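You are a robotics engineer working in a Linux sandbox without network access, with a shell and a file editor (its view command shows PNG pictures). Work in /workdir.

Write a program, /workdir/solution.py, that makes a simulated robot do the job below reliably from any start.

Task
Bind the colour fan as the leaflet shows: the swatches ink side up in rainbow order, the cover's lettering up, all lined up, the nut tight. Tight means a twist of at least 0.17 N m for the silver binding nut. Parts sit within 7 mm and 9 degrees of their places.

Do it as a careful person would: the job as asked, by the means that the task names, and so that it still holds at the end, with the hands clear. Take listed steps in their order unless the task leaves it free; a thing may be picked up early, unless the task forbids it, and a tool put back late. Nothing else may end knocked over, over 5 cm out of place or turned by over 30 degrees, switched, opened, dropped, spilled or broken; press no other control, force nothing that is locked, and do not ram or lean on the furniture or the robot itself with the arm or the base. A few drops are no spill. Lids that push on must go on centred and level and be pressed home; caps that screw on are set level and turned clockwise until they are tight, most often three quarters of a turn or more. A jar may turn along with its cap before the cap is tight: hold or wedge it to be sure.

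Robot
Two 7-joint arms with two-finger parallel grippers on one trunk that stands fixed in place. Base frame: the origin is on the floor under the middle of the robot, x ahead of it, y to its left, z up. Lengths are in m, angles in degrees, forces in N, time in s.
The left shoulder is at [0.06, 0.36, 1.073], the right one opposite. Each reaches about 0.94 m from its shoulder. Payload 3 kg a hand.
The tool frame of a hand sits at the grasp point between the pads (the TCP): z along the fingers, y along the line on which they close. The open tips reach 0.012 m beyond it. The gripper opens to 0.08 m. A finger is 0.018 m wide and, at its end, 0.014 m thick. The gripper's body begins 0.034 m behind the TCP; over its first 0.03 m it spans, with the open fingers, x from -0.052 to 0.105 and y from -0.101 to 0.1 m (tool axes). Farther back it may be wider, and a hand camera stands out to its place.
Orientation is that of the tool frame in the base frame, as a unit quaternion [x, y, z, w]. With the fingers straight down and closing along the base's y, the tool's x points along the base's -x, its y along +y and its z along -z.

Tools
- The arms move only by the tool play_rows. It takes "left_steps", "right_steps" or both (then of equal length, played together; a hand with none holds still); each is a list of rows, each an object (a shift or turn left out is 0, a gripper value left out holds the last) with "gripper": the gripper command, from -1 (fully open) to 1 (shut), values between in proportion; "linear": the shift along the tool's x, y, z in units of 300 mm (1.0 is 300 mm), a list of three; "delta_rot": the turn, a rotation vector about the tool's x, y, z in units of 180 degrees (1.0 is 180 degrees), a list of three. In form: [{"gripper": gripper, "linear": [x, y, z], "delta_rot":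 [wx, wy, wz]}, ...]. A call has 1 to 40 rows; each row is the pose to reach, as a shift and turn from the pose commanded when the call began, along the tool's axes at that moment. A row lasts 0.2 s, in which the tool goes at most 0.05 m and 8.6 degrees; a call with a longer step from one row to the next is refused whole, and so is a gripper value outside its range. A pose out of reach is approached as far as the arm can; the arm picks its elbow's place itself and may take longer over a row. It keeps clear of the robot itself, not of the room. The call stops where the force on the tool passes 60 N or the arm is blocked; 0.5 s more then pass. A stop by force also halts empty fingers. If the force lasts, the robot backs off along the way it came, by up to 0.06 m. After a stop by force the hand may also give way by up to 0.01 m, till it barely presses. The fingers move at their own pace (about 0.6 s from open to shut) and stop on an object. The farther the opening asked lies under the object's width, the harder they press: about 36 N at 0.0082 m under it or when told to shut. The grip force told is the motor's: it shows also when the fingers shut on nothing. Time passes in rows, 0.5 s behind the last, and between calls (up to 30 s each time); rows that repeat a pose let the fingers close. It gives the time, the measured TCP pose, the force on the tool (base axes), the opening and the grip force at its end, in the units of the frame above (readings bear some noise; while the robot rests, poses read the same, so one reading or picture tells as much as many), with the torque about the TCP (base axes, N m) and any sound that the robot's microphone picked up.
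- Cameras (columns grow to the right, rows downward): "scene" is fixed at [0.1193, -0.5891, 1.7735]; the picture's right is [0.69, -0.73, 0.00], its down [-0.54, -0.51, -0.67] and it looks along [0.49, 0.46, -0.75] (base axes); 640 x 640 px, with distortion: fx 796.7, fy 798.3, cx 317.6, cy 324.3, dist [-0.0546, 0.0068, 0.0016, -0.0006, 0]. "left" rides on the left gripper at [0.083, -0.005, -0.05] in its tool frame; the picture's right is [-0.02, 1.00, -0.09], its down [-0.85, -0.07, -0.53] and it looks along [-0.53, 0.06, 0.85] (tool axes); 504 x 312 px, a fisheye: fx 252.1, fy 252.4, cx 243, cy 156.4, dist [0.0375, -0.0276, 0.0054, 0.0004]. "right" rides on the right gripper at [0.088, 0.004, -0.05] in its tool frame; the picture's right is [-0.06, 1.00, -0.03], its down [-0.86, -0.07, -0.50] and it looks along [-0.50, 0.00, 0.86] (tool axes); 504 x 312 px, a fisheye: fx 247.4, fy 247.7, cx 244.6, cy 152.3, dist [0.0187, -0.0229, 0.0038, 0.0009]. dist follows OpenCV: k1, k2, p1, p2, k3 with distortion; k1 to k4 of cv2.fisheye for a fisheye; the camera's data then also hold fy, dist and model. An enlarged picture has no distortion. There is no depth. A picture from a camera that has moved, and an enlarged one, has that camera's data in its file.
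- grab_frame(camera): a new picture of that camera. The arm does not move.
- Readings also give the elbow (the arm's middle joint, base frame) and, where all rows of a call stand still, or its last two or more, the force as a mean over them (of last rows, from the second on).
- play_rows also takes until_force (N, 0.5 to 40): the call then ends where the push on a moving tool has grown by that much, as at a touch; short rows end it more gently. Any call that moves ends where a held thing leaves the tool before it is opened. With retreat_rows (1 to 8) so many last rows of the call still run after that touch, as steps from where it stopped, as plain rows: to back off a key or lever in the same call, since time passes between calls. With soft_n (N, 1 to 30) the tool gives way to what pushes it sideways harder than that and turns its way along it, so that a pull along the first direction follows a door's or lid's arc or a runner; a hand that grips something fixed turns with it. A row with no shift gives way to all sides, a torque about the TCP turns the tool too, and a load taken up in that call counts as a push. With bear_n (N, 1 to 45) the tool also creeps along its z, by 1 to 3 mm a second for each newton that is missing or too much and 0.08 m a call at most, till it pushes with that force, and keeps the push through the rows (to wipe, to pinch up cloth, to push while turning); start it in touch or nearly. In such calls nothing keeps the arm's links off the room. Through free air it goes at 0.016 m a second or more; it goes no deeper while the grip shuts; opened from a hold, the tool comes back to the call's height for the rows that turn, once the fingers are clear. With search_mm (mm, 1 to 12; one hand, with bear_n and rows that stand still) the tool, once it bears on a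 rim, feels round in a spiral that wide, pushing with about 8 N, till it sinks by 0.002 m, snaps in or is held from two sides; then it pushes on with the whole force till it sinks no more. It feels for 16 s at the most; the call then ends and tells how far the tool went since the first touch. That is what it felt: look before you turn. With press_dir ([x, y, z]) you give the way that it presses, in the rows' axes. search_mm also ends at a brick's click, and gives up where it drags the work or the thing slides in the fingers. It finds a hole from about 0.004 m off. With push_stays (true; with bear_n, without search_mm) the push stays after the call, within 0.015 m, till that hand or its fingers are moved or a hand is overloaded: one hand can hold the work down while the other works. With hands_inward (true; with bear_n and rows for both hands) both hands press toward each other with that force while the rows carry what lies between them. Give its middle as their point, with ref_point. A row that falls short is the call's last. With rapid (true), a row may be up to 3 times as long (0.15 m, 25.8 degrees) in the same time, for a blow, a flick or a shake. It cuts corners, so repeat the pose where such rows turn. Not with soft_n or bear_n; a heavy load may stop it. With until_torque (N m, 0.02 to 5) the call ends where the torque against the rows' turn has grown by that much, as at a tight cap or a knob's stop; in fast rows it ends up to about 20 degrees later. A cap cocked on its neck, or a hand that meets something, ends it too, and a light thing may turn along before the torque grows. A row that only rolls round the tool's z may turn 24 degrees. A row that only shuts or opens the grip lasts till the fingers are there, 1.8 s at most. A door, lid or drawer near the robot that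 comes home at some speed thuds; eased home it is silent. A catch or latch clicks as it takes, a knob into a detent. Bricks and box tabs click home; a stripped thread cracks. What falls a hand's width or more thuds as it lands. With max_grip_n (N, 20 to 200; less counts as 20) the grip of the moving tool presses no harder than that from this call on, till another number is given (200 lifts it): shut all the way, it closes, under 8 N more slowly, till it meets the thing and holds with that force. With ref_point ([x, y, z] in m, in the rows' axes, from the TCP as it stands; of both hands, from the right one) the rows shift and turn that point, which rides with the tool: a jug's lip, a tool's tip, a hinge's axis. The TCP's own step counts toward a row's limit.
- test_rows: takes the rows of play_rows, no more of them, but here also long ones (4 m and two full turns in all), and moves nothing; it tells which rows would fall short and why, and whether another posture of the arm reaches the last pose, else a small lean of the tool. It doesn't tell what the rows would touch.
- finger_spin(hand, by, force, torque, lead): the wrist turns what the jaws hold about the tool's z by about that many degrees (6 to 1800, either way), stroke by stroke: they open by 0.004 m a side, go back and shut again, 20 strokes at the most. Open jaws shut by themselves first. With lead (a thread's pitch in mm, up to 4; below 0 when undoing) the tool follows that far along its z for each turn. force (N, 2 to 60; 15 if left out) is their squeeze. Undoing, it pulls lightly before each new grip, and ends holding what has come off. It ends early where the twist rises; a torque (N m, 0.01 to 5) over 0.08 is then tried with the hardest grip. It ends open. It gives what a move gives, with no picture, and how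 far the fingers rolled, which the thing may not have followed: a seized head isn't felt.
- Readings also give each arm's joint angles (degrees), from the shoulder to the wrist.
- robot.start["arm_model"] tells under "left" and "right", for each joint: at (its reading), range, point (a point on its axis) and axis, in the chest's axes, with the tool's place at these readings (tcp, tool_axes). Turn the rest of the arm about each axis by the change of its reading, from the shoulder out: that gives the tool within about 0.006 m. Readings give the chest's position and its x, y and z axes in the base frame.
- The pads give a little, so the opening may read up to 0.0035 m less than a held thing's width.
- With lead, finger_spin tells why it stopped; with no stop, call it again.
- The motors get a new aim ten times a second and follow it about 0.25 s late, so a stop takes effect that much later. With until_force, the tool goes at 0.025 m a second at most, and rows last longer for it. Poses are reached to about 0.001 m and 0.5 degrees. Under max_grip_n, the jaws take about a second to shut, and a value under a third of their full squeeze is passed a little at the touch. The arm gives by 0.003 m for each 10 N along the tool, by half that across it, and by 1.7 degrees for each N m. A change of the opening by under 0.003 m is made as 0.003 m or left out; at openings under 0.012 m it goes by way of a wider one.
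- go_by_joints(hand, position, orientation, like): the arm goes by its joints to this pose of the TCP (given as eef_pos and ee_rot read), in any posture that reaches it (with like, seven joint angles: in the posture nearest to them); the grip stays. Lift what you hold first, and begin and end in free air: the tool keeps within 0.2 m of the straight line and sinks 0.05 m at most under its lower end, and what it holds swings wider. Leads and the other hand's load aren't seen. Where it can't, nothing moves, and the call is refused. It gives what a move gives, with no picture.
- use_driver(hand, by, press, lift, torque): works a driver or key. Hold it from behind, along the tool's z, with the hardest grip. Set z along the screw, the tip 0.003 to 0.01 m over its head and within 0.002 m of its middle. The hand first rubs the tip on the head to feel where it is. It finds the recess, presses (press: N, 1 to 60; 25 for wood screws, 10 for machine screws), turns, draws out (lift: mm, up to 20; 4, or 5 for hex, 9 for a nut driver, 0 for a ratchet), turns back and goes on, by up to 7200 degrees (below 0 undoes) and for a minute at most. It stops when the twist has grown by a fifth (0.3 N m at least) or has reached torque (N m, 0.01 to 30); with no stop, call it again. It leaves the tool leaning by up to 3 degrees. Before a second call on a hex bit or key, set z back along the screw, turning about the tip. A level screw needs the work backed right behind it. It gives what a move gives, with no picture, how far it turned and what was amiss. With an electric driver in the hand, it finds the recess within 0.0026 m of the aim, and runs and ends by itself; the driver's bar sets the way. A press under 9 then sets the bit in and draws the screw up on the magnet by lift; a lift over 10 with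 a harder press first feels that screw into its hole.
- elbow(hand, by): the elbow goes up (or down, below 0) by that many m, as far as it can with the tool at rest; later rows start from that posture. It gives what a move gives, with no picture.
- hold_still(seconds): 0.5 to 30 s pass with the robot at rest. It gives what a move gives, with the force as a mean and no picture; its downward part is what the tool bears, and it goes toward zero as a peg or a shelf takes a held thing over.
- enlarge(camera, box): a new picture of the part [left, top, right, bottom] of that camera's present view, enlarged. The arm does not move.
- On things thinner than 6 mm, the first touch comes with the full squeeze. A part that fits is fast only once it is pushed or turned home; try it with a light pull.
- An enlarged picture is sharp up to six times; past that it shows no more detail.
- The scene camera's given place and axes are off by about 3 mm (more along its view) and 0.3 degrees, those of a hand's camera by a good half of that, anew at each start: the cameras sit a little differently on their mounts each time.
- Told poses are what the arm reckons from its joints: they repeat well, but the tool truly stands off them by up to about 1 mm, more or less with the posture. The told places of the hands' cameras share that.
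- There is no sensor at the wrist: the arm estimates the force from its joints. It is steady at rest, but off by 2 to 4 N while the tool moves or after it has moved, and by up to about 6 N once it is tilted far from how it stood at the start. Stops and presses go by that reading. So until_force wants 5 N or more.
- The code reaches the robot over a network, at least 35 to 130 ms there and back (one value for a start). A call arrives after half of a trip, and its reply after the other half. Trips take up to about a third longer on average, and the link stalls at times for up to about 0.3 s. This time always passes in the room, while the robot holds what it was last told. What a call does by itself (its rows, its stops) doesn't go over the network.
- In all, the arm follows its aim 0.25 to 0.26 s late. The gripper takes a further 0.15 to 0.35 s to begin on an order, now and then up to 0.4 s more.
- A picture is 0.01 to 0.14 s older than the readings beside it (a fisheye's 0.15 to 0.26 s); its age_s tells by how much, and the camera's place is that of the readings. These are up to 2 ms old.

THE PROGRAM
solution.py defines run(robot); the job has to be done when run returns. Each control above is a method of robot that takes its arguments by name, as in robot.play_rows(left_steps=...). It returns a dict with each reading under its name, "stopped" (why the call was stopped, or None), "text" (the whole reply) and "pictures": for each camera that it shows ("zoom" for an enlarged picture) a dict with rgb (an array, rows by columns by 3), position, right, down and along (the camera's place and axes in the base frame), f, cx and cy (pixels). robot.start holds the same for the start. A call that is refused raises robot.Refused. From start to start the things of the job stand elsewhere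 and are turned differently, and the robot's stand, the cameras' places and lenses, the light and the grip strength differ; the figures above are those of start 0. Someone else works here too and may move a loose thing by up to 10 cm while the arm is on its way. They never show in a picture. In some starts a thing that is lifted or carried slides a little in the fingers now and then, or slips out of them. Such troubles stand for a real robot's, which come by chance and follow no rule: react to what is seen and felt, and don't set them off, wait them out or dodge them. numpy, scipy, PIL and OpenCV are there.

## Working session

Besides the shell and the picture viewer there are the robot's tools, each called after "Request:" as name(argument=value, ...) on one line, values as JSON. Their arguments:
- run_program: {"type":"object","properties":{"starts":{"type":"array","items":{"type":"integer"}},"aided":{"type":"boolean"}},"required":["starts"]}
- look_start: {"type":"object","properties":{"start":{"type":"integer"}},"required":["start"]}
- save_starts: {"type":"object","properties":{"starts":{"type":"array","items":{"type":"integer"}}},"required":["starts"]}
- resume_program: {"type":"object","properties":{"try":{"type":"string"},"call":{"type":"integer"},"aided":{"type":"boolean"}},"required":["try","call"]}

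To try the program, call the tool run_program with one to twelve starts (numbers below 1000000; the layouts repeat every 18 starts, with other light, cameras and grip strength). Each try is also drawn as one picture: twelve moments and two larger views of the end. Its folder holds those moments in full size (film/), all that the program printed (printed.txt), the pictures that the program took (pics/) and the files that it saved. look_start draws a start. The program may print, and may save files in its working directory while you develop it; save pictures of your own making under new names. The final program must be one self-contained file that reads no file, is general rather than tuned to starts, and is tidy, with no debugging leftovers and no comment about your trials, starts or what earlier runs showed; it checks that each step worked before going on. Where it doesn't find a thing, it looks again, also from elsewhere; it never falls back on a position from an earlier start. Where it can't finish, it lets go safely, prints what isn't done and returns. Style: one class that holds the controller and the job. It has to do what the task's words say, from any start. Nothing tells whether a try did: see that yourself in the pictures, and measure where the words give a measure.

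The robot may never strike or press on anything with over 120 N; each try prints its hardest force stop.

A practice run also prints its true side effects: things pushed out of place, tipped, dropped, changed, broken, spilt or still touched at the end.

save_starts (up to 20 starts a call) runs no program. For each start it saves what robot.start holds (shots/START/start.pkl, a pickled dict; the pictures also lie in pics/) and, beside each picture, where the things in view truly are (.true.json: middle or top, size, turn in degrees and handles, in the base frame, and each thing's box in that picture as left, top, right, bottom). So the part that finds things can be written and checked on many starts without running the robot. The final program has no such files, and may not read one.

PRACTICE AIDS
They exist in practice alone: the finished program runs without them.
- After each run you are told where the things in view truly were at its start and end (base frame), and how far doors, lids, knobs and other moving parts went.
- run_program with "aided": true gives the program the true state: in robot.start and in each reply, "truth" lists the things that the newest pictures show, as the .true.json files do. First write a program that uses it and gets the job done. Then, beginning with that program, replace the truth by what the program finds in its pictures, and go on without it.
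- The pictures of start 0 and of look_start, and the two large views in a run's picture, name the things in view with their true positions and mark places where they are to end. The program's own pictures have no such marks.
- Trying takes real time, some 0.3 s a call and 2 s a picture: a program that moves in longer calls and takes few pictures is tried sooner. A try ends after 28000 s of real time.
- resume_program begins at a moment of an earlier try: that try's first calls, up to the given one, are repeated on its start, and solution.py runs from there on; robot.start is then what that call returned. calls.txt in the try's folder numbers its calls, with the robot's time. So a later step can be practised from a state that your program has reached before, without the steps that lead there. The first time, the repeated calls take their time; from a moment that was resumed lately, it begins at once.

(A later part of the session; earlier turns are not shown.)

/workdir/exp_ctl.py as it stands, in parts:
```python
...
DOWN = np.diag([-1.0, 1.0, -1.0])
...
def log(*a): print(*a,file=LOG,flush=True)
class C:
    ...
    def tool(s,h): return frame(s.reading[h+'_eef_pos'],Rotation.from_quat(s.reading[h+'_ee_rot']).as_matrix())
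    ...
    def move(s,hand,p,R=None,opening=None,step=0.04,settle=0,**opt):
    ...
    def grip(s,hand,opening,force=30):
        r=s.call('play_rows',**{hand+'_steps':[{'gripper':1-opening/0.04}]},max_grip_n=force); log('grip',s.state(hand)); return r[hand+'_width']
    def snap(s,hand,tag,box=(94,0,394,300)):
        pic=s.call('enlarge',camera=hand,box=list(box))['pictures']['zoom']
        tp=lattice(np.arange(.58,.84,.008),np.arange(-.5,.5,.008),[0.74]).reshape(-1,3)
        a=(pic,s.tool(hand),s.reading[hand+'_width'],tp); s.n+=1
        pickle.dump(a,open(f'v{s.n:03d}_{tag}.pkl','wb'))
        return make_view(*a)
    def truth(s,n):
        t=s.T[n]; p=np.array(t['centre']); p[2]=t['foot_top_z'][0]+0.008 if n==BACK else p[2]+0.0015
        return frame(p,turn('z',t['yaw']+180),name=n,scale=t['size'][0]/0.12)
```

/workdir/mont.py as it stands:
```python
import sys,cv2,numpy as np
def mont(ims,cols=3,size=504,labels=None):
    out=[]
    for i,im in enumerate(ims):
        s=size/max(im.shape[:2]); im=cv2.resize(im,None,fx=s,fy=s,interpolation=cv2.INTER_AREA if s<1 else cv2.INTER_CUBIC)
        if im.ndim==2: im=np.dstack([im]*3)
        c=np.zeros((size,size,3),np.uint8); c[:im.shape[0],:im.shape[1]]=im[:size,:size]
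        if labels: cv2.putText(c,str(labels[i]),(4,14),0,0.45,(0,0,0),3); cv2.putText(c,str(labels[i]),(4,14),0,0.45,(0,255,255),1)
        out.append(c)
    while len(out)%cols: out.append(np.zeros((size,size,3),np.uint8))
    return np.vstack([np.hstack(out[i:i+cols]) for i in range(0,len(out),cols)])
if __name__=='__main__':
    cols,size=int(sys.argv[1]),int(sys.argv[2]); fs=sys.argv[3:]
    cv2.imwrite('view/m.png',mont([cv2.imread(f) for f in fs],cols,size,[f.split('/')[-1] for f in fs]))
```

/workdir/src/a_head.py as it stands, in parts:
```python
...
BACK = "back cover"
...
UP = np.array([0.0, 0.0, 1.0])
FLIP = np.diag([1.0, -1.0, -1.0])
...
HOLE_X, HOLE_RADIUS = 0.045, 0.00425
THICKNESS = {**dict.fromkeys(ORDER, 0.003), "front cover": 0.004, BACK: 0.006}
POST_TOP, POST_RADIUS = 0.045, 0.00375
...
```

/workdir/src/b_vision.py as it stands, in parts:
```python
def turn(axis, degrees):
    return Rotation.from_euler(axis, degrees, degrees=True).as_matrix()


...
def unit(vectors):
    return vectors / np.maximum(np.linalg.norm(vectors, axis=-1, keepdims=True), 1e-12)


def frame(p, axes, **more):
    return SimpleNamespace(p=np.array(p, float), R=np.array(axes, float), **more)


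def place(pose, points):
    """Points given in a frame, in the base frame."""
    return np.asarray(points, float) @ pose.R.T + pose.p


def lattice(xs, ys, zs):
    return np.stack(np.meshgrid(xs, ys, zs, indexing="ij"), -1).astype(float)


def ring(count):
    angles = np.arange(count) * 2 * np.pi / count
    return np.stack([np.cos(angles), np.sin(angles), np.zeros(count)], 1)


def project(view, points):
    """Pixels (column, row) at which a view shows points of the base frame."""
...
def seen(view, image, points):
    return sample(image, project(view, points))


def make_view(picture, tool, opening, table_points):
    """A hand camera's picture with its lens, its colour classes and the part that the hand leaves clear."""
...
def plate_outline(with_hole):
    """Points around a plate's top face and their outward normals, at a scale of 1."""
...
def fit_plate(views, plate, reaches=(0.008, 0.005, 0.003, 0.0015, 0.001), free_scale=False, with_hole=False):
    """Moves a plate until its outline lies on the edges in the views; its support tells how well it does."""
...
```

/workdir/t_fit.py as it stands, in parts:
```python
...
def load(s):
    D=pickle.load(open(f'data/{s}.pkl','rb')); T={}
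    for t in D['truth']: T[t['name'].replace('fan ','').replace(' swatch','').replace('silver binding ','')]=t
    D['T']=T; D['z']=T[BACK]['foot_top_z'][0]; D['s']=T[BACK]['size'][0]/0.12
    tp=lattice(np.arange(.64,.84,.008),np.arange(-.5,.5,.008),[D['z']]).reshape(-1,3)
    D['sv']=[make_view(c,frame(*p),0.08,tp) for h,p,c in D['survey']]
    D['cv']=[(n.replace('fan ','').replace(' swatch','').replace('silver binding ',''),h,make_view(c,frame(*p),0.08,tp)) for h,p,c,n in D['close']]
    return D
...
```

Request:
run_program(starts=[0], aided=true)

```text
start 0: the program ran to its end; ended at 37 s after 34 calls; force stops 0; side effects: sf purple is still touched; picture: runs/009_start0/film.png
truly, at the start (base frame, m): fan back cover middle [0.602, -0.249, 0.761], turned 33.0 degrees; purple swatch middle [0.76, -0.17, 0.753], turned -4.0 degrees; blue swatch middle [0.731, -0.387, 0.753], turned 177.0 degrees; teal swatch middle [0.747, -0.247, 0.753], turned 177.0 degrees; green swatch middle [0.751, 0.374, 0.753], turned -164.0 degrees; yellow swatch middle [0.74, 0.298, 0.753], turned -3.0 degrees; orange swatch middle [0.734, 0.154, 0.753], turned -11.0 degrees; red swatch middle [0.737, -0.312, 0.753], turned 170.0 degrees; fan front cover middle [0.739, 0.225, 0.753], turned -1.0 degrees; silver binding nut middle [0.721, 0.056, 0.747], turned -83.0 degrees; drying rack middle [0.747, 0.262, 0.744], turned -93.0 degrees
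truly, at the end (base frame, m): fan back cover middle [0.602, -0.249, 0.761], turned 33.0 degrees; purple swatch middle [0.536, -0.047, 0.998], turned 0.0 degrees; blue swatch middle [0.731, -0.387, 0.753], turned 177.0 degrees; teal swatch middle [0.747, -0.247, 0.753], turned 177.0 degrees; green swatch middle [0.751, 0.374, 0.753], turned -164.0 degrees; yellow swatch middle [0.74, 0.298, 0.753], turned -3.0 degrees; orange swatch middle [0.734, 0.154, 0.753], turned -11.0 degrees; red swatch middle [0.737, -0.312, 0.753], turned 170.0 degrees; fan front cover middle [0.739, 0.225, 0.753], turned -1.0 degrees; silver binding nut middle [0.721, 0.056, 0.747], turned -83.0 degrees; drying rack middle [0.747, 0.262, 0.744], turned -93.0 degrees; drying rack middle [0.749, -0.279, 0.744], turned -96.0 degrees
```

```bash
cd /workdir; P=runs/009_start0; grep grip $P/log.txt | cut -c1-260; python3 mont.py 4 440 $P/pics/*zoom.png
```

```text
grip right p [ 0.775  -0.17    0.7565] e [ 0.  -0.2 -0. ] yaw -3.9 F [-0.3, -2.7, -1.2] M [0.23, -0.12, 0.01] w 0.0403 g 17.1 t 21.1 None 
grip right p [ 0.775  -0.17    0.7565] e [ 0.  -0.2 -0. ] yaw -3.9 F [-0.5, -2.7, -1.5] M [0.22, -0.14, 0.02] w 0.0401 g 35.3 t 21.9 None 
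grip right p [ 0.775  -0.17    0.7565] e [ 0.  -0.2 -0. ] yaw -3.9 F [-0.4, -2.6, -1.3] M [0.22, -0.13, 0.02] w 0.0401 g 35.3 t 22.7 None 
grip right p [ 0.775  -0.17    0.7565] e [ 0.  -0.2 -0. ] yaw -3.9 F [-0.4, -2.6, -1.5] M [0.22, -0.13, 0.01] w 0.0401 g 34.9 t 23.4 None 
```

View /workdir/view/m.png

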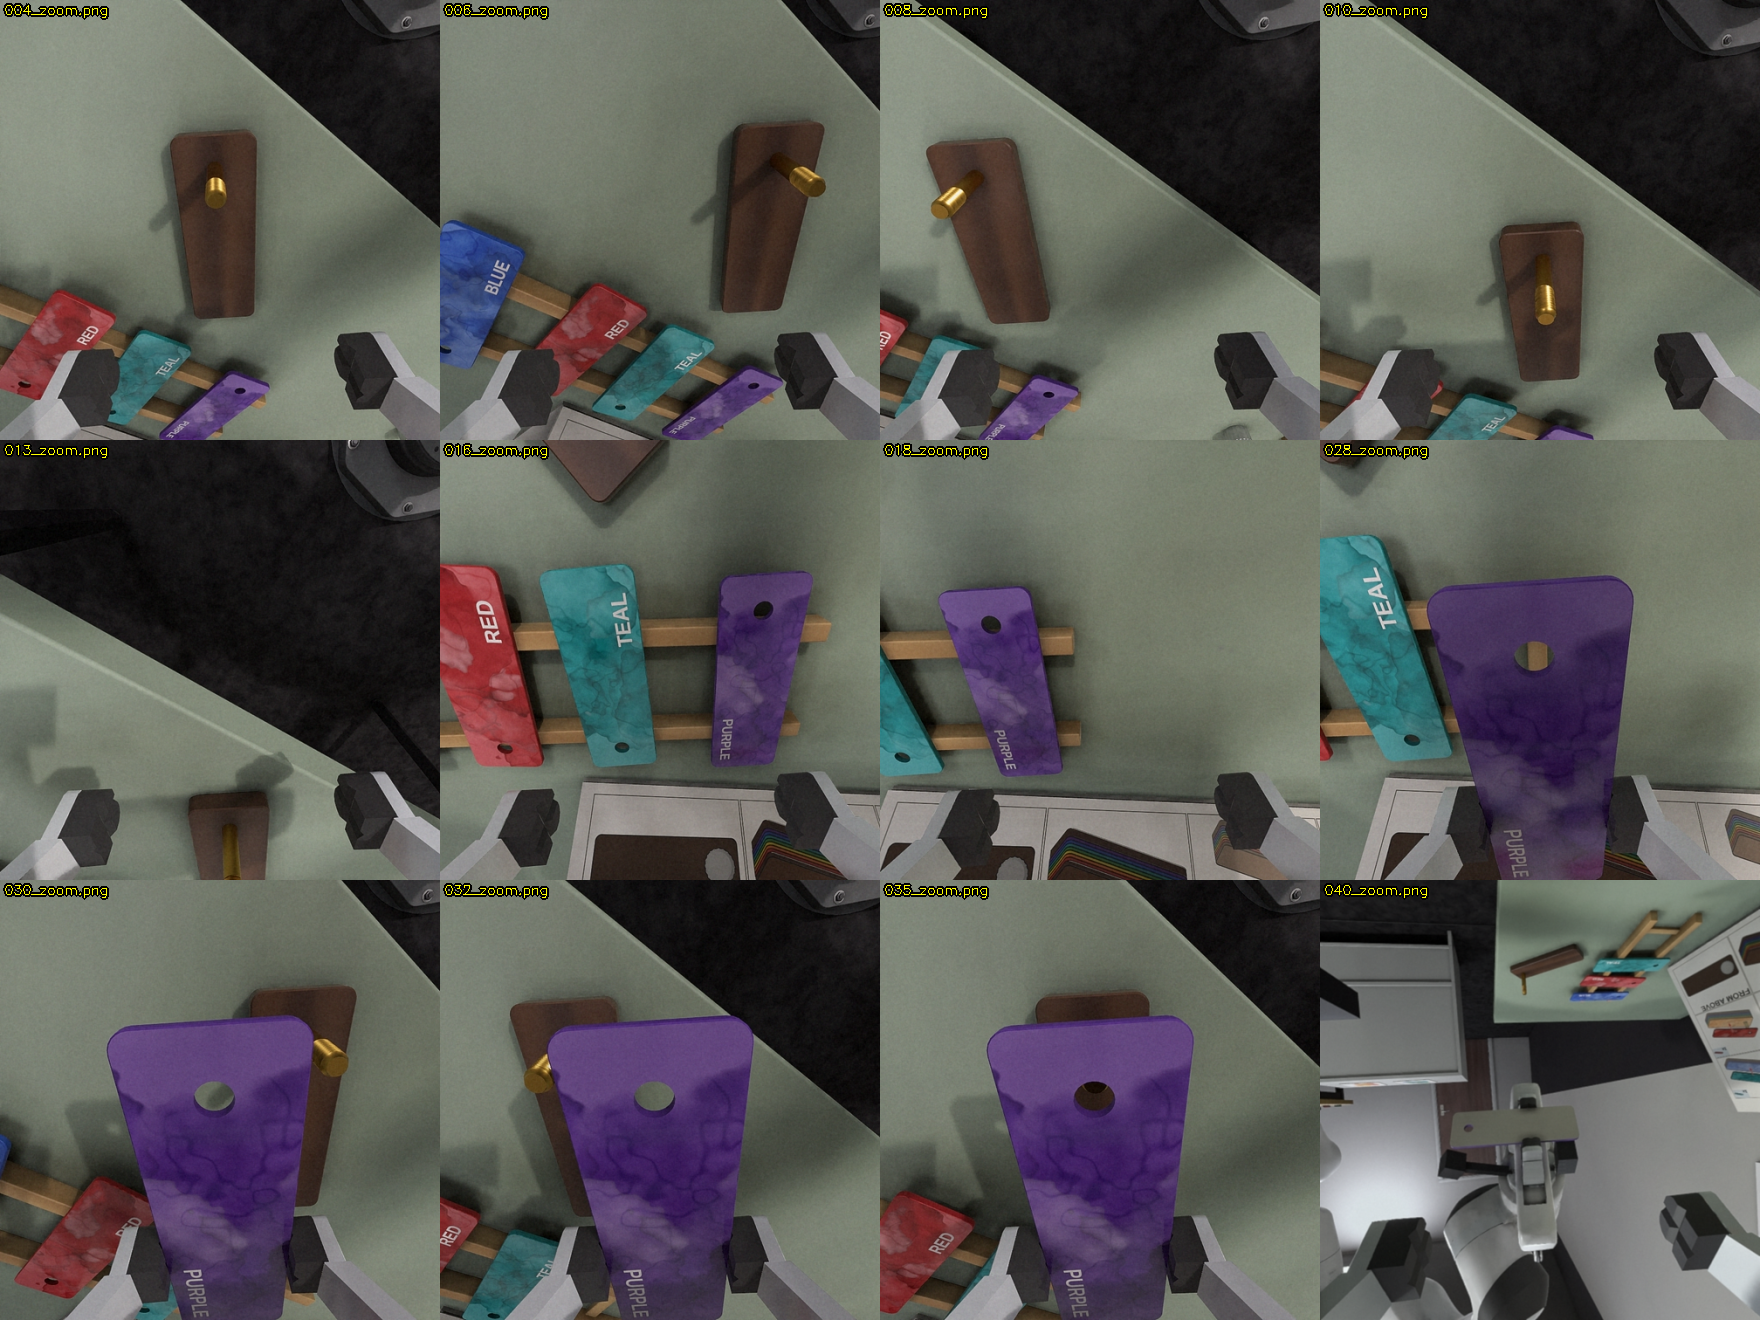

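```bash
cd /workdir; cat > src/c_round.py <<'E'
def silhouette(view, base, axes, profile):
    """Points on the outline of a turned shape, given as (radius, height) pairs, and their normals in the picture."""
    points = base + np.concatenate([radius * ring(40) + height * UP for radius, height in profile]) @ axes.T
    hull = cv2.convexHull(project(view, points).astype(np.float32), returnPoints=False)[:, 0]
    corners = points[np.r_[hull, hull[0]]]
    way = np.r_[0, np.cumsum(np.linalg.norm(np.diff(project(view, corners), axis=0), axis=1))]
    points = np.stack([np.interp(np.arange(64) * way[-1] / 64, way, corners[:, k]) for k in range(3)], 1)
    pixels = project(view, points)
    along = unit(np.roll(pixels, -1, 0) - np.roll(pixels, 1, 0))
    return points, np.stack([along[:, 1], -along[:, 0]], 1)


def edge_match(view, points, normals, shifts, blur):
    """For each shift of an outline, how well edges of the picture run along it (0 to 1)."""
    smooth = cv2.GaussianBlur(np.log(view.rgb + 20), (0, 0), blur)
    gx, gy = (cv2.Sobel(smooth, cv2.CV_32F, *order) * (blur + 1) / 8 for order in ((1, 0), (0, 1)))
    tensor = np.dstack([(gx * gx).sum(-1), (gx * gy).sum(-1), (gy * gy).sum(-1)]) * view.clear[..., None]
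    xx, xy, yy = np.moveaxis(seen(view, tensor.astype(np.float32), points + shifts[:, None]), -1, 0)
    nx, ny = normals.T
    across = np.maximum(xx * nx * nx + 2 * xy * nx * ny + yy * ny * ny, 0)
    edge = np.maximum(np.sqrt(across) - 1.5 * np.sqrt(np.maximum(xx + yy - across, 0)), 0)
    return (edge / (edge + 0.15)).mean(1)


def fit_round(views, guess, profile, reach, axes=np.eye(3), above=-1.0):
    """Finds a turned shape within reach (x, y, z) of a guess; outline points under `above` are left out."""
    best, reach = np.array(guess, float), np.array(reach, float)
    for step in (0.0008, 0.0003, 0.0001):
        shifts = lattice(*(np.arange(-round(r / step), round(r / step) + 1) * step for r in reach)).reshape(-1, 3)
        scores = np.zeros(len(shifts))
        for view in views:
            points, normals = silhouette(view, best, axes, profile)
            keep = (points - best) @ axes[:, 2] > above
            blur = max(0.5, 0.4 * step * view.focal[0] / np.linalg.norm(best - view.p))
            scores += edge_match(view, points[keep], normals[keep], shifts, float(blur)) / len(views)
        best = best + shifts[scores.argmax()]
        reach = np.minimum(reach, 1.5 * step)
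    return frame(best, axes, support=float(scores.max()))


E
cat > t_dim.py <<'E'
exec(open('src/a_head.py').read()+open('src/b_vision.py').read()+open('src/c_round.py').read())
import pickle,glob
from mont import mont
V=[make_view(*pickle.load(open(f,'rb'))) for f in sorted(glob.glob('runs/009_start0/v*.pkl'))]
s=0.124/0.12
for th in (0.006,0.007,0.008,0.009,0.01):
    THICKNESS[BACK]=th
    b=fit_plate(V[:4],frame([0.602,-0.249,0.746],turn('z',213),name=BACK,scale=s),free_scale=True)
    print(th,b.p,b.scale,b.support,np.degrees(b.R[2,:2]),[np.round(fit_plate([v],b).p[2],4) for v in V[:4]])
THICKNESS[BACK]=0.008
b=fit_plate(V[:4],frame([0.602,-0.249,0.746],turn('z',213),name=BACK,scale=s),free_scale=True)
p=fit_plate(V[5:7],frame([0.76,-0.17,0.754],turn('z',176),name='purple',scale=s),free_scale=True); print(p.p,p.scale,p.support)
ims=[]
for r in (0.0034,0.0036,0.0038,0.004):
    prof=np.array([(r,-0.014),(r,-0.001),(r-0.0008,0)])*s
    q=fit_round(V[:4],place(b,[0.044*s,0,0.038]),prof,[0.003]*3,above=-0.013); print(r,q.p,q.support,(q.p-b.p)@b.R/s)
prof=np.array([(0.0037,-0.014),(0.0037,-0.001),(0.0029,0)])*s
q=fit_round(V[:4],q.p,prof,[0.003]*3,above=-0.013)
def crop(v,P,pts,half=40,k=5):
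    u=np.round(project(v,P[None])[0]).astype(int); M=np.array([[k,0,(half-u[0])*k],[0,k,(half-u[1])*k]],float)
    im=cv2.warpAffine(v.rgb[:,:,::-1].astype(np.uint8),M,(2*half*k,2*half*k),flags=cv2.INTER_CUBIC)
    for w in project(v,pts): cv2.circle(im,tuple(np.round(M@np.r_[w,1]).astype(int).tolist()),1,(255,255,255),-1)
    return im
for v in V[:4]+V[8:10]: ims.append(crop(v,q.p,silhouette(v,q.p,np.eye(3),prof)[0]))
for v in V[7:11]:
    h=frame(place(v.tool,[0.012,0,0.005]),v.tool.R@FLIP,name='purple',scale=s); h=fit_plate([v],h)
    print('held',np.round((h.p-v.tool.p)@v.tool.R*1e3,2),np.round(np.degrees(Rotation.from_matrix(v.tool.R.T@h.R@FLIP).as_rotvec()),2),h.support)
g=lattice(np.arange(0.025,0.065,0.0001),np.arange(-.02,.02,.0001),[0])[:,:,0]
im=seen(v,v.rgb,place(h,g*s))[:,:,::-1].astype(np.uint8).copy(); cv2.circle(im,(200,190),43,(255,255,255)); ims.append(im)
ims.append(crop(v,place(h,[0.03,0,0]),place(h,plate_outline(False)[0]*s),200,1))
cv2.imwrite('view/m.png',mont(ims,4,400))
E
python3 t_dim.py
```

```text
0.006 [ 0.60173842 -0.24632505  0.74428046] 1.0440756827003423 0.9776108264923096 [ 0.17258365 -0.38852962] [np.float64(0.744), np.float64(0.7447), np.float64(0.7444), np.float64(0.7442)]
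0.007 [ 0.60168566 -0.24636744  0.74459179] 1.0416145720205878 0.9750646948814392 [ 0.1931755  -0.43097251] [np.float64(0.7442), np.float64(0.7446), np.float64(0.7442), np.float64(0.7444)]
0.008 [ 0.60159039 -0.24642726  0.74492404] 1.0387574231318972 0.9559247493743896 [ 0.1750301  -0.41059129] [np.float64(0.7445), np.float64(0.7444), np.float64(0.7441), np.float64(0.7447)]
0.009 [ 0.60148197 -0.24648675  0.74527058] 1.0357482700699483 0.9360184073448181 [ 0.15616102 -0.31322043] [np.float64(0.7449), np.float64(0.7443), np.float64(0.7439), np.float64(0.745)]
0.01 [ 0.60137874 -0.2465418   0.74560955] 1.0326157971134824 0.930026650428772 [ 0.15470162 -0.18819053] [np.float64(0.7452), np.float64(0.7441), np.float64(0.7438), np.float64(0.7453)]
[ 0.76107001 -0.16729813  0.75442364] 1.0136742456795371 0.9764121174812317
0.0034 [ 0.56342507 -0.27122499  0.78276178] 0.4792958562048261 [0.04415447 0.00024734 0.03648516]
0.0036 [ 0.56272507 -0.27122499  0.78336178] 0.4865773843255321 [ 0.04472851 -0.0001193   0.03706144]
0.0038 [ 0.56302507 -0.27092499  0.78266178] 0.5304405891947869 [ 0.04432583 -0.00020435  0.03638463]
0.004 [ 0.56302507 -0.27082499  0.78236178] 0.5492010478938649 [ 0.04427316 -0.00028403  0.03609388]
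held [12.98  2.18  3.11] [-0.07 -0.15  0.16] 0.9677432179450989
held [12.98  2.31  3.13] [-0.26 -0.02  0.23] 0.9797329902648926
held [12.67  2.13  3.15] [ 0.25 -0.13  0.18] 0.9747982025146484
held [13.3   2.36  2.89] [-0.19 -0.11  0.13] 0.9733709096908569
```

View /workdir/view/m.png

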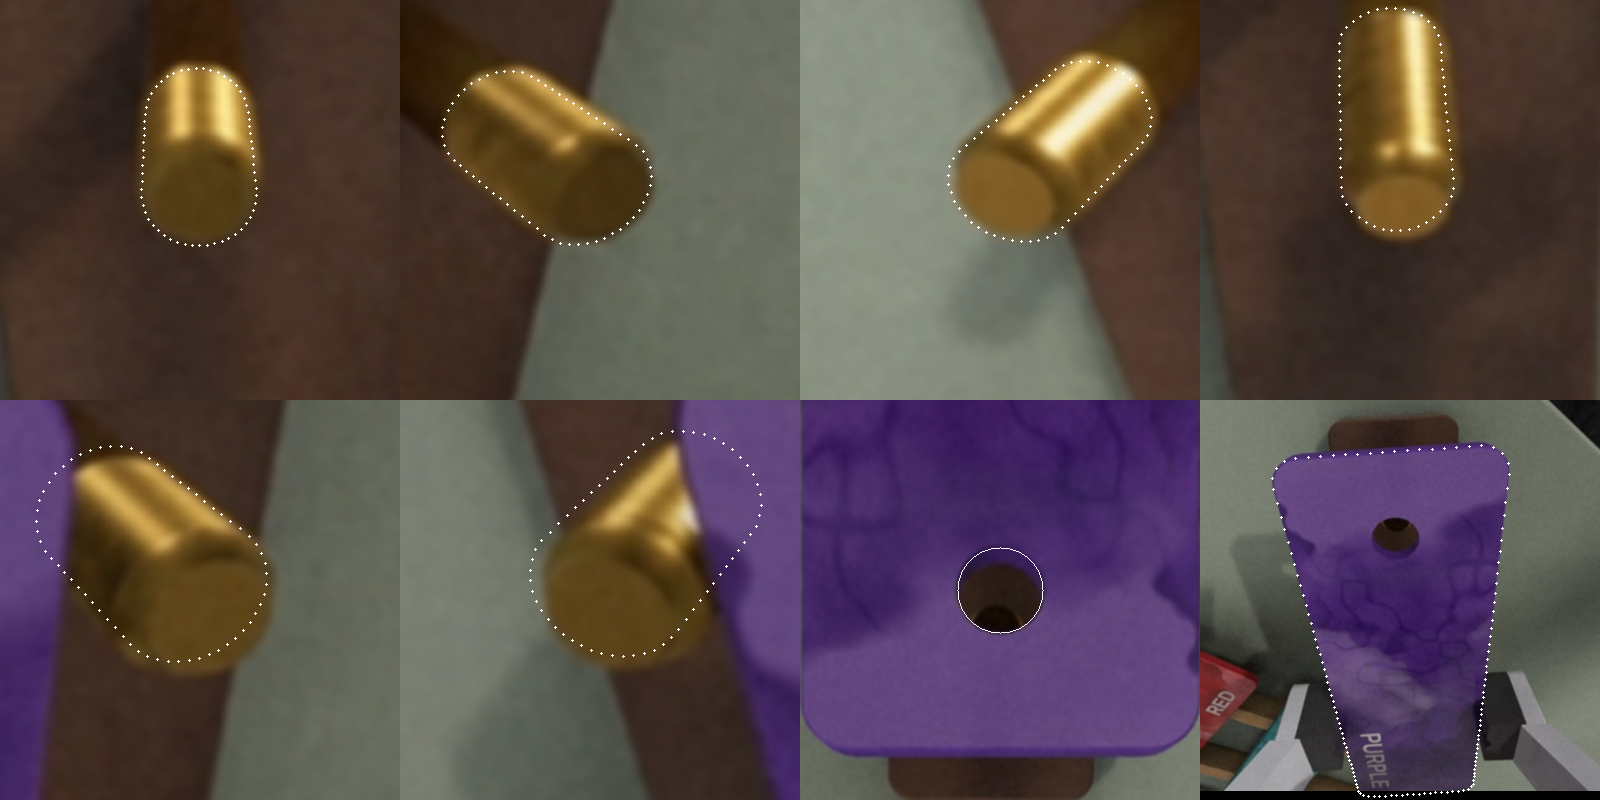

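```bash
cd /workdir; sed -i 's/^HOLE_X, HOLE_RADIUS = .*/HOLE_X, HOLE_RADIUS = 0.044, 0.0043/; s/^POST_TOP, POST_RADIUS = .*/POST_TOP = 0.045\nPOST_SHAPE = np.array([(0.004, -0.014), (0.004, -0.001), (0.0032, 0.0)])/' src/a_head.py
cat >> exp_ctl.py <<'E'
    def rel(s,a,b): return frame((b.p-a.p)@a.R,a.R.T@b.R)
    def pick(s,h,n,u=-0.02):
        pl=s.truth(n); R=pl.R@FLIP
        s.move(h,place(pl,[0,0,0.08]),R,settle=1,opening=0.054); v=s.snap(h,n)
        pl=fit_plate([v],pl)
        s.move(h,place(pl,[u,0,0.025]),R)
        s.move(h,place(pl,[u,0,0.005]),R,until_force=6,step=0.004)
        s.grip(h,0,60)
        s.held=s.rel(s.tool(h),pl); s.pl=pl
        s.move(h,place(pl,[u,0,0.08]),R)
    def look_held(s,h,tag):
        v=s.snap(h,tag); t=v.tool
        pl=fit_plate([v],frame(place(t,s.held.p),t.R@s.held.R,name=s.pl.name,scale=s.pl.scale),reaches=(0.008,0.004,0.002))
        pl=fit_plate([v],pl,reaches=(0.001,0.0005),with_hole=True)
        s.held=s.rel(t,pl); q=s.rel(v,pl); log('held',np.round(q.p*1e3,2),np.round(np.degrees(Rotation.from_matrix(s.held.R@FLIP).as_rotvec()),2),round(pl.support,2))
        return v,pl
    def put(s,h,hole,R,**kw):
        Rt=R@s.held.R.T
        return s.move(h,hole-Rt@place(s.held,[HOLE_X*s.pl.scale,0,-THICKNESS[s.pl.name]*s.pl.scale]),Rt,**kw)
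    def find_post(s,h,post,R):
        vs=[]
        for y in (0.042,-0.042):
            s.put(h,post+R@[0,y,0.008],R,settle=2); v,pl=s.look_held(h,'post'); vs.append(v)
        q=fit_round(vs,post,POST_SHAPE*s.pl.scale,[0.005]*3,above=-0.013); log('post',np.round(q.p*1e3,2),q.support)
        return q.p
    def thread(s,h,post,R):
        s.put(h,post+[0,0,0.008],R)
        s.put(h,post+[0,0,0.0015],R,settle=1,step=0.004)
        for k in range(4):
            v,pl=s.look_held(h,'hover')
            e=post+[0,0,0.0015]-place(pl,[HOLE_X*pl.scale,0,-THICKNESS[pl.name]*pl.scale]); log('err',np.round(e*1e3,2))
            if np.hypot(*e[:2])<0.00025: break
            s.move(h,s.aim[h].p+0.7*e,settle=1)
        s.move(h,s.aim[h].p-[0,0,0.008],step=0.001,until_force=6)
        v,pl=s.look_held(h,'in'); e=post-place(pl,[HOLE_X*pl.scale,0,-THICKNESS[pl.name]*pl.scale])
        log('RESULT',np.round(e*1e3,2),s.reading['stopped'],s.reading[h+'_contact_force'])
        return e
E
cat src/a_head.py src/b_vision.py src/c_round.py exp_ctl.py > solution.py; cat >> solution.py <<'E'
def run(robot):
    c=C(robot); h='right'; zt=c.T[BACK]['foot_top_z'][0]
    c.move('left',[0.5,0.4,1.0],DOWN)
    b=c.truth(BACK)
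    c.pick(h,'purple')
    post=place(b,[HOLE_X*b.scale,0,0]); post[2]=zt+POST_TOP*b.scale
    c.put(h,post+[0,0,0.04],b.R)
    for off in ([0,0],[0,0],[0.5,0],[-0.5,0],[0,0.6],[0,-0.6],[1,0],[-1,0],[0,1],[0,-1],[1.5,0],[0,1.5],[-1.5,0],[0,-2],[2,0],[3,0]):
        post=c.find_post(h,post,b.R); log('OFFSET',off)
        c.thread(h,post+b.R@[off[0]*1e-3,off[1]*1e-3,0],b.R)
        c.move(h,c.aim[h].p+[0,0,0.016],step=0.004)
        c.look_held(h,'out')
E
```

```text
(no output)
```

Request:
run_program(starts=[0], aided=true)

```text
start 0: the program ran to its end; ended at 210 s after 271 calls; force stops 0; side effects: sf purple is still touched; picture: runs/010_start0/film.png
truly, at the start (base frame, m): fan back cover middle [0.602, -0.249, 0.761], turned 33.0 degrees; purple swatch middle [0.76, -0.17, 0.753], turned -4.0 degrees; blue swatch middle [0.731, -0.387, 0.753], turned 177.0 degrees; teal swatch middle [0.747, -0.247, 0.753], turned 177.0 degrees; green swatch middle [0.751, 0.374, 0.753], turned -164.0 degrees; yellow swatch middle [0.74, 0.298, 0.753], turned -3.0 degrees; orange swatch middle [0.734, 0.154, 0.753], turned -11.0 degrees; red swatch middle [0.737, -0.312, 0.753], turned 170.0 degrees; fan front cover middle [0.739, 0.225, 0.753], turned -1.0 degrees; silver binding nut middle [0.721, 0.056, 0.747], turned -83.0 degrees; drying rack middle [0.747, 0.262, 0.744], turned -93.0 degrees
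truly, at the end (base frame, m): fan back cover middle [0.601, -0.25, 0.761], turned 33.0 degrees; purple swatch middle [0.598, -0.252, 0.801], turned 33.0 degrees; blue swatch middle [0.732, -0.384, 0.753], turned 178.0 degrees; teal swatch middle [0.748, -0.244, 0.753], turned 178.0 degrees; green swatch middle [0.751, 0.374, 0.753], turned -164.0 degrees; yellow swatch middle [0.74, 0.298, 0.753], turned -3.0 degrees; orange swatch middle [0.734, 0.154, 0.753], turned -11.0 degrees; red swatch middle [0.738, -0.309, 0.753], turned 171.0 degrees; fan front cover middle [0.739, 0.225, 0.753], turned -1.0 degrees; silver binding nut middle [0.721, 0.056, 0.747], turned -83.0 degrees; drying rack middle [0.751, -0.275, 0.744], turned -96.0 degrees; drying rack middle [0.747, 0.262, 0.744], turned -93.0 degrees; colour fan leaflet middle [0.988, -0.092, 0.881], turned -103.0 degrees
```

```bash
cd /workdir; P=runs/010_start0; grep -B1 -E "RESULT" $P/log.txt | grep held | head -20 | cut -c1-80; grep -E "^post|OFFSET|RESULT|^err" $P/log.txt | sed 's/stopped in row.*got/STOP/' | cut -c1-70 | tr '\n' ' ' | sed 's/post/\npost/g'; head -9 $P/log.txt | cut -c1-200
```

```text
held [ 0.58 28.15 84.28] [-0.14 -0.01  0.43] 0.89
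held [ 0.57 28.14 84.27] [-0.18 -0.01  0.39] 0.87
held [ 0.56 28.15 84.28] [-0.14 -0.    0.35] 0.87
held [ 0.54 28.15 84.27] [-0.16 -0.02  0.34] 0.88
held [ 0.55 28.14 84.28] [-0.1  -0.02  0.28] 0.86
held [ 0.53 28.15 84.28] [-0.11 -0.02  0.28] 0.87
held [ 0.42 27.03 86.23] [-0.13 -3.83  0.2 ] 0.89
held [ 0.43 27.11 85.97] [-0.13 -3.34  0.21] 0.96
held [ 0.44 27.13 86.  ] [ 0.13 -3.3   0.09] 0.88
held [ 0.44 27.13 86.01] [-0.01 -3.34  0.16] 0.88
held [ 0.39 27.16 85.97] [-0.17 -3.34  0.2 ] 0.95
held [ 0.4  27.16 85.97] [-0.14 -3.28  0.17] 0.95
held [ 0.41 27.12 85.97] [-0.08 -3.33  0.14] 0.88
held [ 0.42 27.17 85.94] [-0.07 -3.18  0.21] 0.92
held [ 0.39 27.22 85.87] [-0.12 -3.16  0.24] 0.94
held [ 0.41 27.22 85.84] [-0.13 -2.98  0.21] 0.96

post [ 563.17 -270.76  782.8 ] 0.5698300484471998 OFFSET [0, 0] err [-0.   -0.03  0.54] RESULT [ 0.15 -0.05  6.86] None [-0.3, -2.2, -1.0] 
post [ 562.77 -270.96  783.2 ] 0.5477223680627967 OFFSET [0, 0] err [ 0.17 -0.42 -0.07] err [ 0.16 -0.32 -0.19] err [-0.67  0.8  -0.08] err [ 0.13 -0.    0.02] RESULT [0.11 0.13 6.96] None [0.4, -0.4, -0.4] 
post [ 562.67 -270.66  782.9 ] 0.5757502120228285 OFFSET [0.5, 0] err [ 0.44 -0.56 -0.15] err [-0.29  0.25 -0.35] err [-0.29  0.26 -0.36] err [ 0.3  -0.65 -0.45] RESULT [-0.51  0.18  6.57] None [-0.2, 0.2, -0.6] 
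post [ 562.87 -270.56  782.5 ] 0.5839472129216141 OFFSET [-0.5, 0] err [ 0.55  0.41 -0.76] err [ 0.54  0.52 -0.76] err [-0.36 -0.16  0.45] err [-0.37 -0.15  0.35] RESULT [0.2  0.24 6.36] None [-0.3, -2.3, -0.9] 
post [ 562.77 -270.76  782.8 ] 0.600338670652913 OFFSET [0, 0.6] err [-0.09  0.69 -0.25] err [ 0.5   0.1  -0.15] err [-0.27 -0.33 -0.25] err [ 0.04 -0.02  0.16] RESULT [-0.2   0.28  6.68] None [-0.5, -1.8, 0.3] 
post [ 562.87 -270.96  782.8 ] 0.5902573966561091 OFFSET [0, -0.6] err [-0.04  0.41 -0.35] err [-0.06  0.4  -0.34] err [ 0.76 -0.2  -0.33] err [-0.36 -0.08  0.15] RESULT [-0.37 -0.28  6.48] None [-1.0, -1.9, -0.3] 
post [ 562.97 -270.86  782.3 ] 0.5836970549854157 OFFSET [1, 0] err [-1.11 -0.08  4.91] err [-0.12  0.74  1.91] err [0.26 0.04 0.99] err [ 0.18 -0.16 -0.06] RESULT [ 0.49 -0.17  5.94] None [-0.8, -3.3, -0.2] 
post [ 561.87 -271.36  782.3 ] 0.5945437954184045 OFFSET [-1, 0] err [-0.05 -0.13 -0.58] RESULT [ 0.01  0.09 -0.11] STOP [-0.6, 0.0, 0.8] 
post [ 562.17 -271.46  782.6 ] 0.6053849519454167 OFFSET [0, 1] err [ 0.35 -0.03  0.3 ] err [ 0.34 -0.03  0.18] err [ 0.34 -0.03  0.17] err [ 0.34 -0.03  0.16] RESULT [-0.43 -0.75  6.28] None [0.6, -1.1, -0.9] 
post [ 562.77 -272.06  782.3 ] 0.5944154371043364 OFFSET [0, -1] err [ 0.4   0.28 -0.52] err [-0.09 -0.72  0.38] err [-0.38  0.11  0.1 ] err [-0.37  0.12  0.1 ] RESULT [0.4  0.79 5.84] None [-0.6, -1.0, -0.6] 
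post [ 562.57 -272.16  782.6 ] 0.5955323344026302 OFFSET [1.5, 0] err [0.14 0.34 0.08] err [-0.54 -0.57  0.02] err [ 0.13  0.14 -0.02] RESULT [ 0.05  0.19 -0.5 ] STOP [-0.4, -0.6, 0.8] 
post [ 562.47 -272.16  782.8 ] 0.5651181579551123 OFFSET [0, 1.5] err [-0.48 -0.36 -0.36] err [ 0.3   0.32 -0.07] err [-0.45 -0.37 -0.08] err [ 0.22  0.44 -0.16] RESULT [ 0.1  -0.41  0.21] STOP [-0.2, -1.9, -0.3] 
post [ 562.67 -272.16  782.6 ] 0.5817632027173565 OFFSET [-1.5, 0] err [-0.48  0.14 -0.14] err [-0.49  0.25 -0.36] err [ 0.1  -0.34 -0.15] err [ 0.11 -0.34 -0.15] RESULT [0.4  0.46 6.8 ] None [-1.3, -2.0, -0.4] 
post [ 562.57 -271.96  782.8 ] 0.5966005711878524 OFFSET [0, -2] err [-0.46 -0.57  0.15] err [-0.29  0.9   0.05] err [ 0.43  0.11 -0.15] err [-0.25 -0.5   0.15] RESULT [ 0.62  0.27 -0.22] STOP [-1.4, -1.8, 0.5] 
post [ 562.77 -272.16  782.3 ] 0.550965179385904 OFFSET [2, 0] err [-0.57 -0.21  0.68] err [-0.15  0.09  0.26] RESULT [-0.13  0.23 -0.65] STOP [-2.4, -1.4, 0.3] 
post [ 562.57 -271.96  782.3 ] 0.5817765911559651 OFFSET [3, 0] err [-0.15  0.44  0.1 ] err [-0.16  0.44 -0.01] err [-0.26 -0.08  0.08] err [-0.27 -0.06 -0.02] RESULT [ 0.05 -0.36 -0.94] STOP [0.9, -1.2, -1.0] move left p [0.4996 0.4002 1.0004] e [-0.4  0.2  0.4] yaw 0.2 F [0.9, -2.0, 0.6] M [0.16, 0.22, 0.03] w 0.08 g 0.0 t 2.0 None 
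move right p [ 0.7599 -0.1696  0.8345] e [-0.1  0.4  0. ] yaw -4.0 F [-0.9, -2.1, -0.3] M [0.06, -0.03, 0.09] w 0.054 g 0.1 t 6.3 None 
move right p [ 0.7827 -0.169   0.7772] e [-0.2  0.4 -0.1] yaw -4.0 F [0.1, -2.2, 0.3] M [0.18, -0.12, -0.12] w 0.054 g 0.0 t 7.4 None 
move right p [ 0.7833 -0.1699  0.7633] e [ 0.5 -0.5  6. ] yaw -4.0 F [0.2, -2.6, -0.4] M [0.24, -0.03, -0.01] w 0.054 g 0.1 t 9.1 stopped in row 5 (right hand): the force on the tool changed by as muc
grip right p [ 0.7829 -0.1697  0.7633] e [-0.4  0.2  0. ] yaw -4.0 F [-0.7, -1.8, -0.9] M [0.24, -0.14, -0.01] w 0.0401 g 36.0 t 10.8 None 
move right p [ 0.7826 -0.1699  0.8322] e [-0.4 -0.6 -0.1] yaw -4.0 F [-0.1, -1.5, -1.3] M [0.15, -0.04, 0.01] w 0.0401 g 35.8 t 11.8 None 
move right p [ 0.618  -0.2381  0.8381] e [-1.   0.2 -0.5] yaw 33.5 F [0.0, -2.4, 0.6] M [0.22, 0.04, -0.08] w 0.0401 g 36.1 t 13.5 None 
move right p [ 0.6418 -0.273   0.8066] e [-0.1  0.5 -0. ] yaw 33.5 F [-1.5, -1.5, -1.3] M [0.18, -0.24, -0.1] w 0.0401 g 35.9 t 14.9 None 
held [ 0.63 28.17 84.25] [-0.02 -0.07  0.43] 0.98
```

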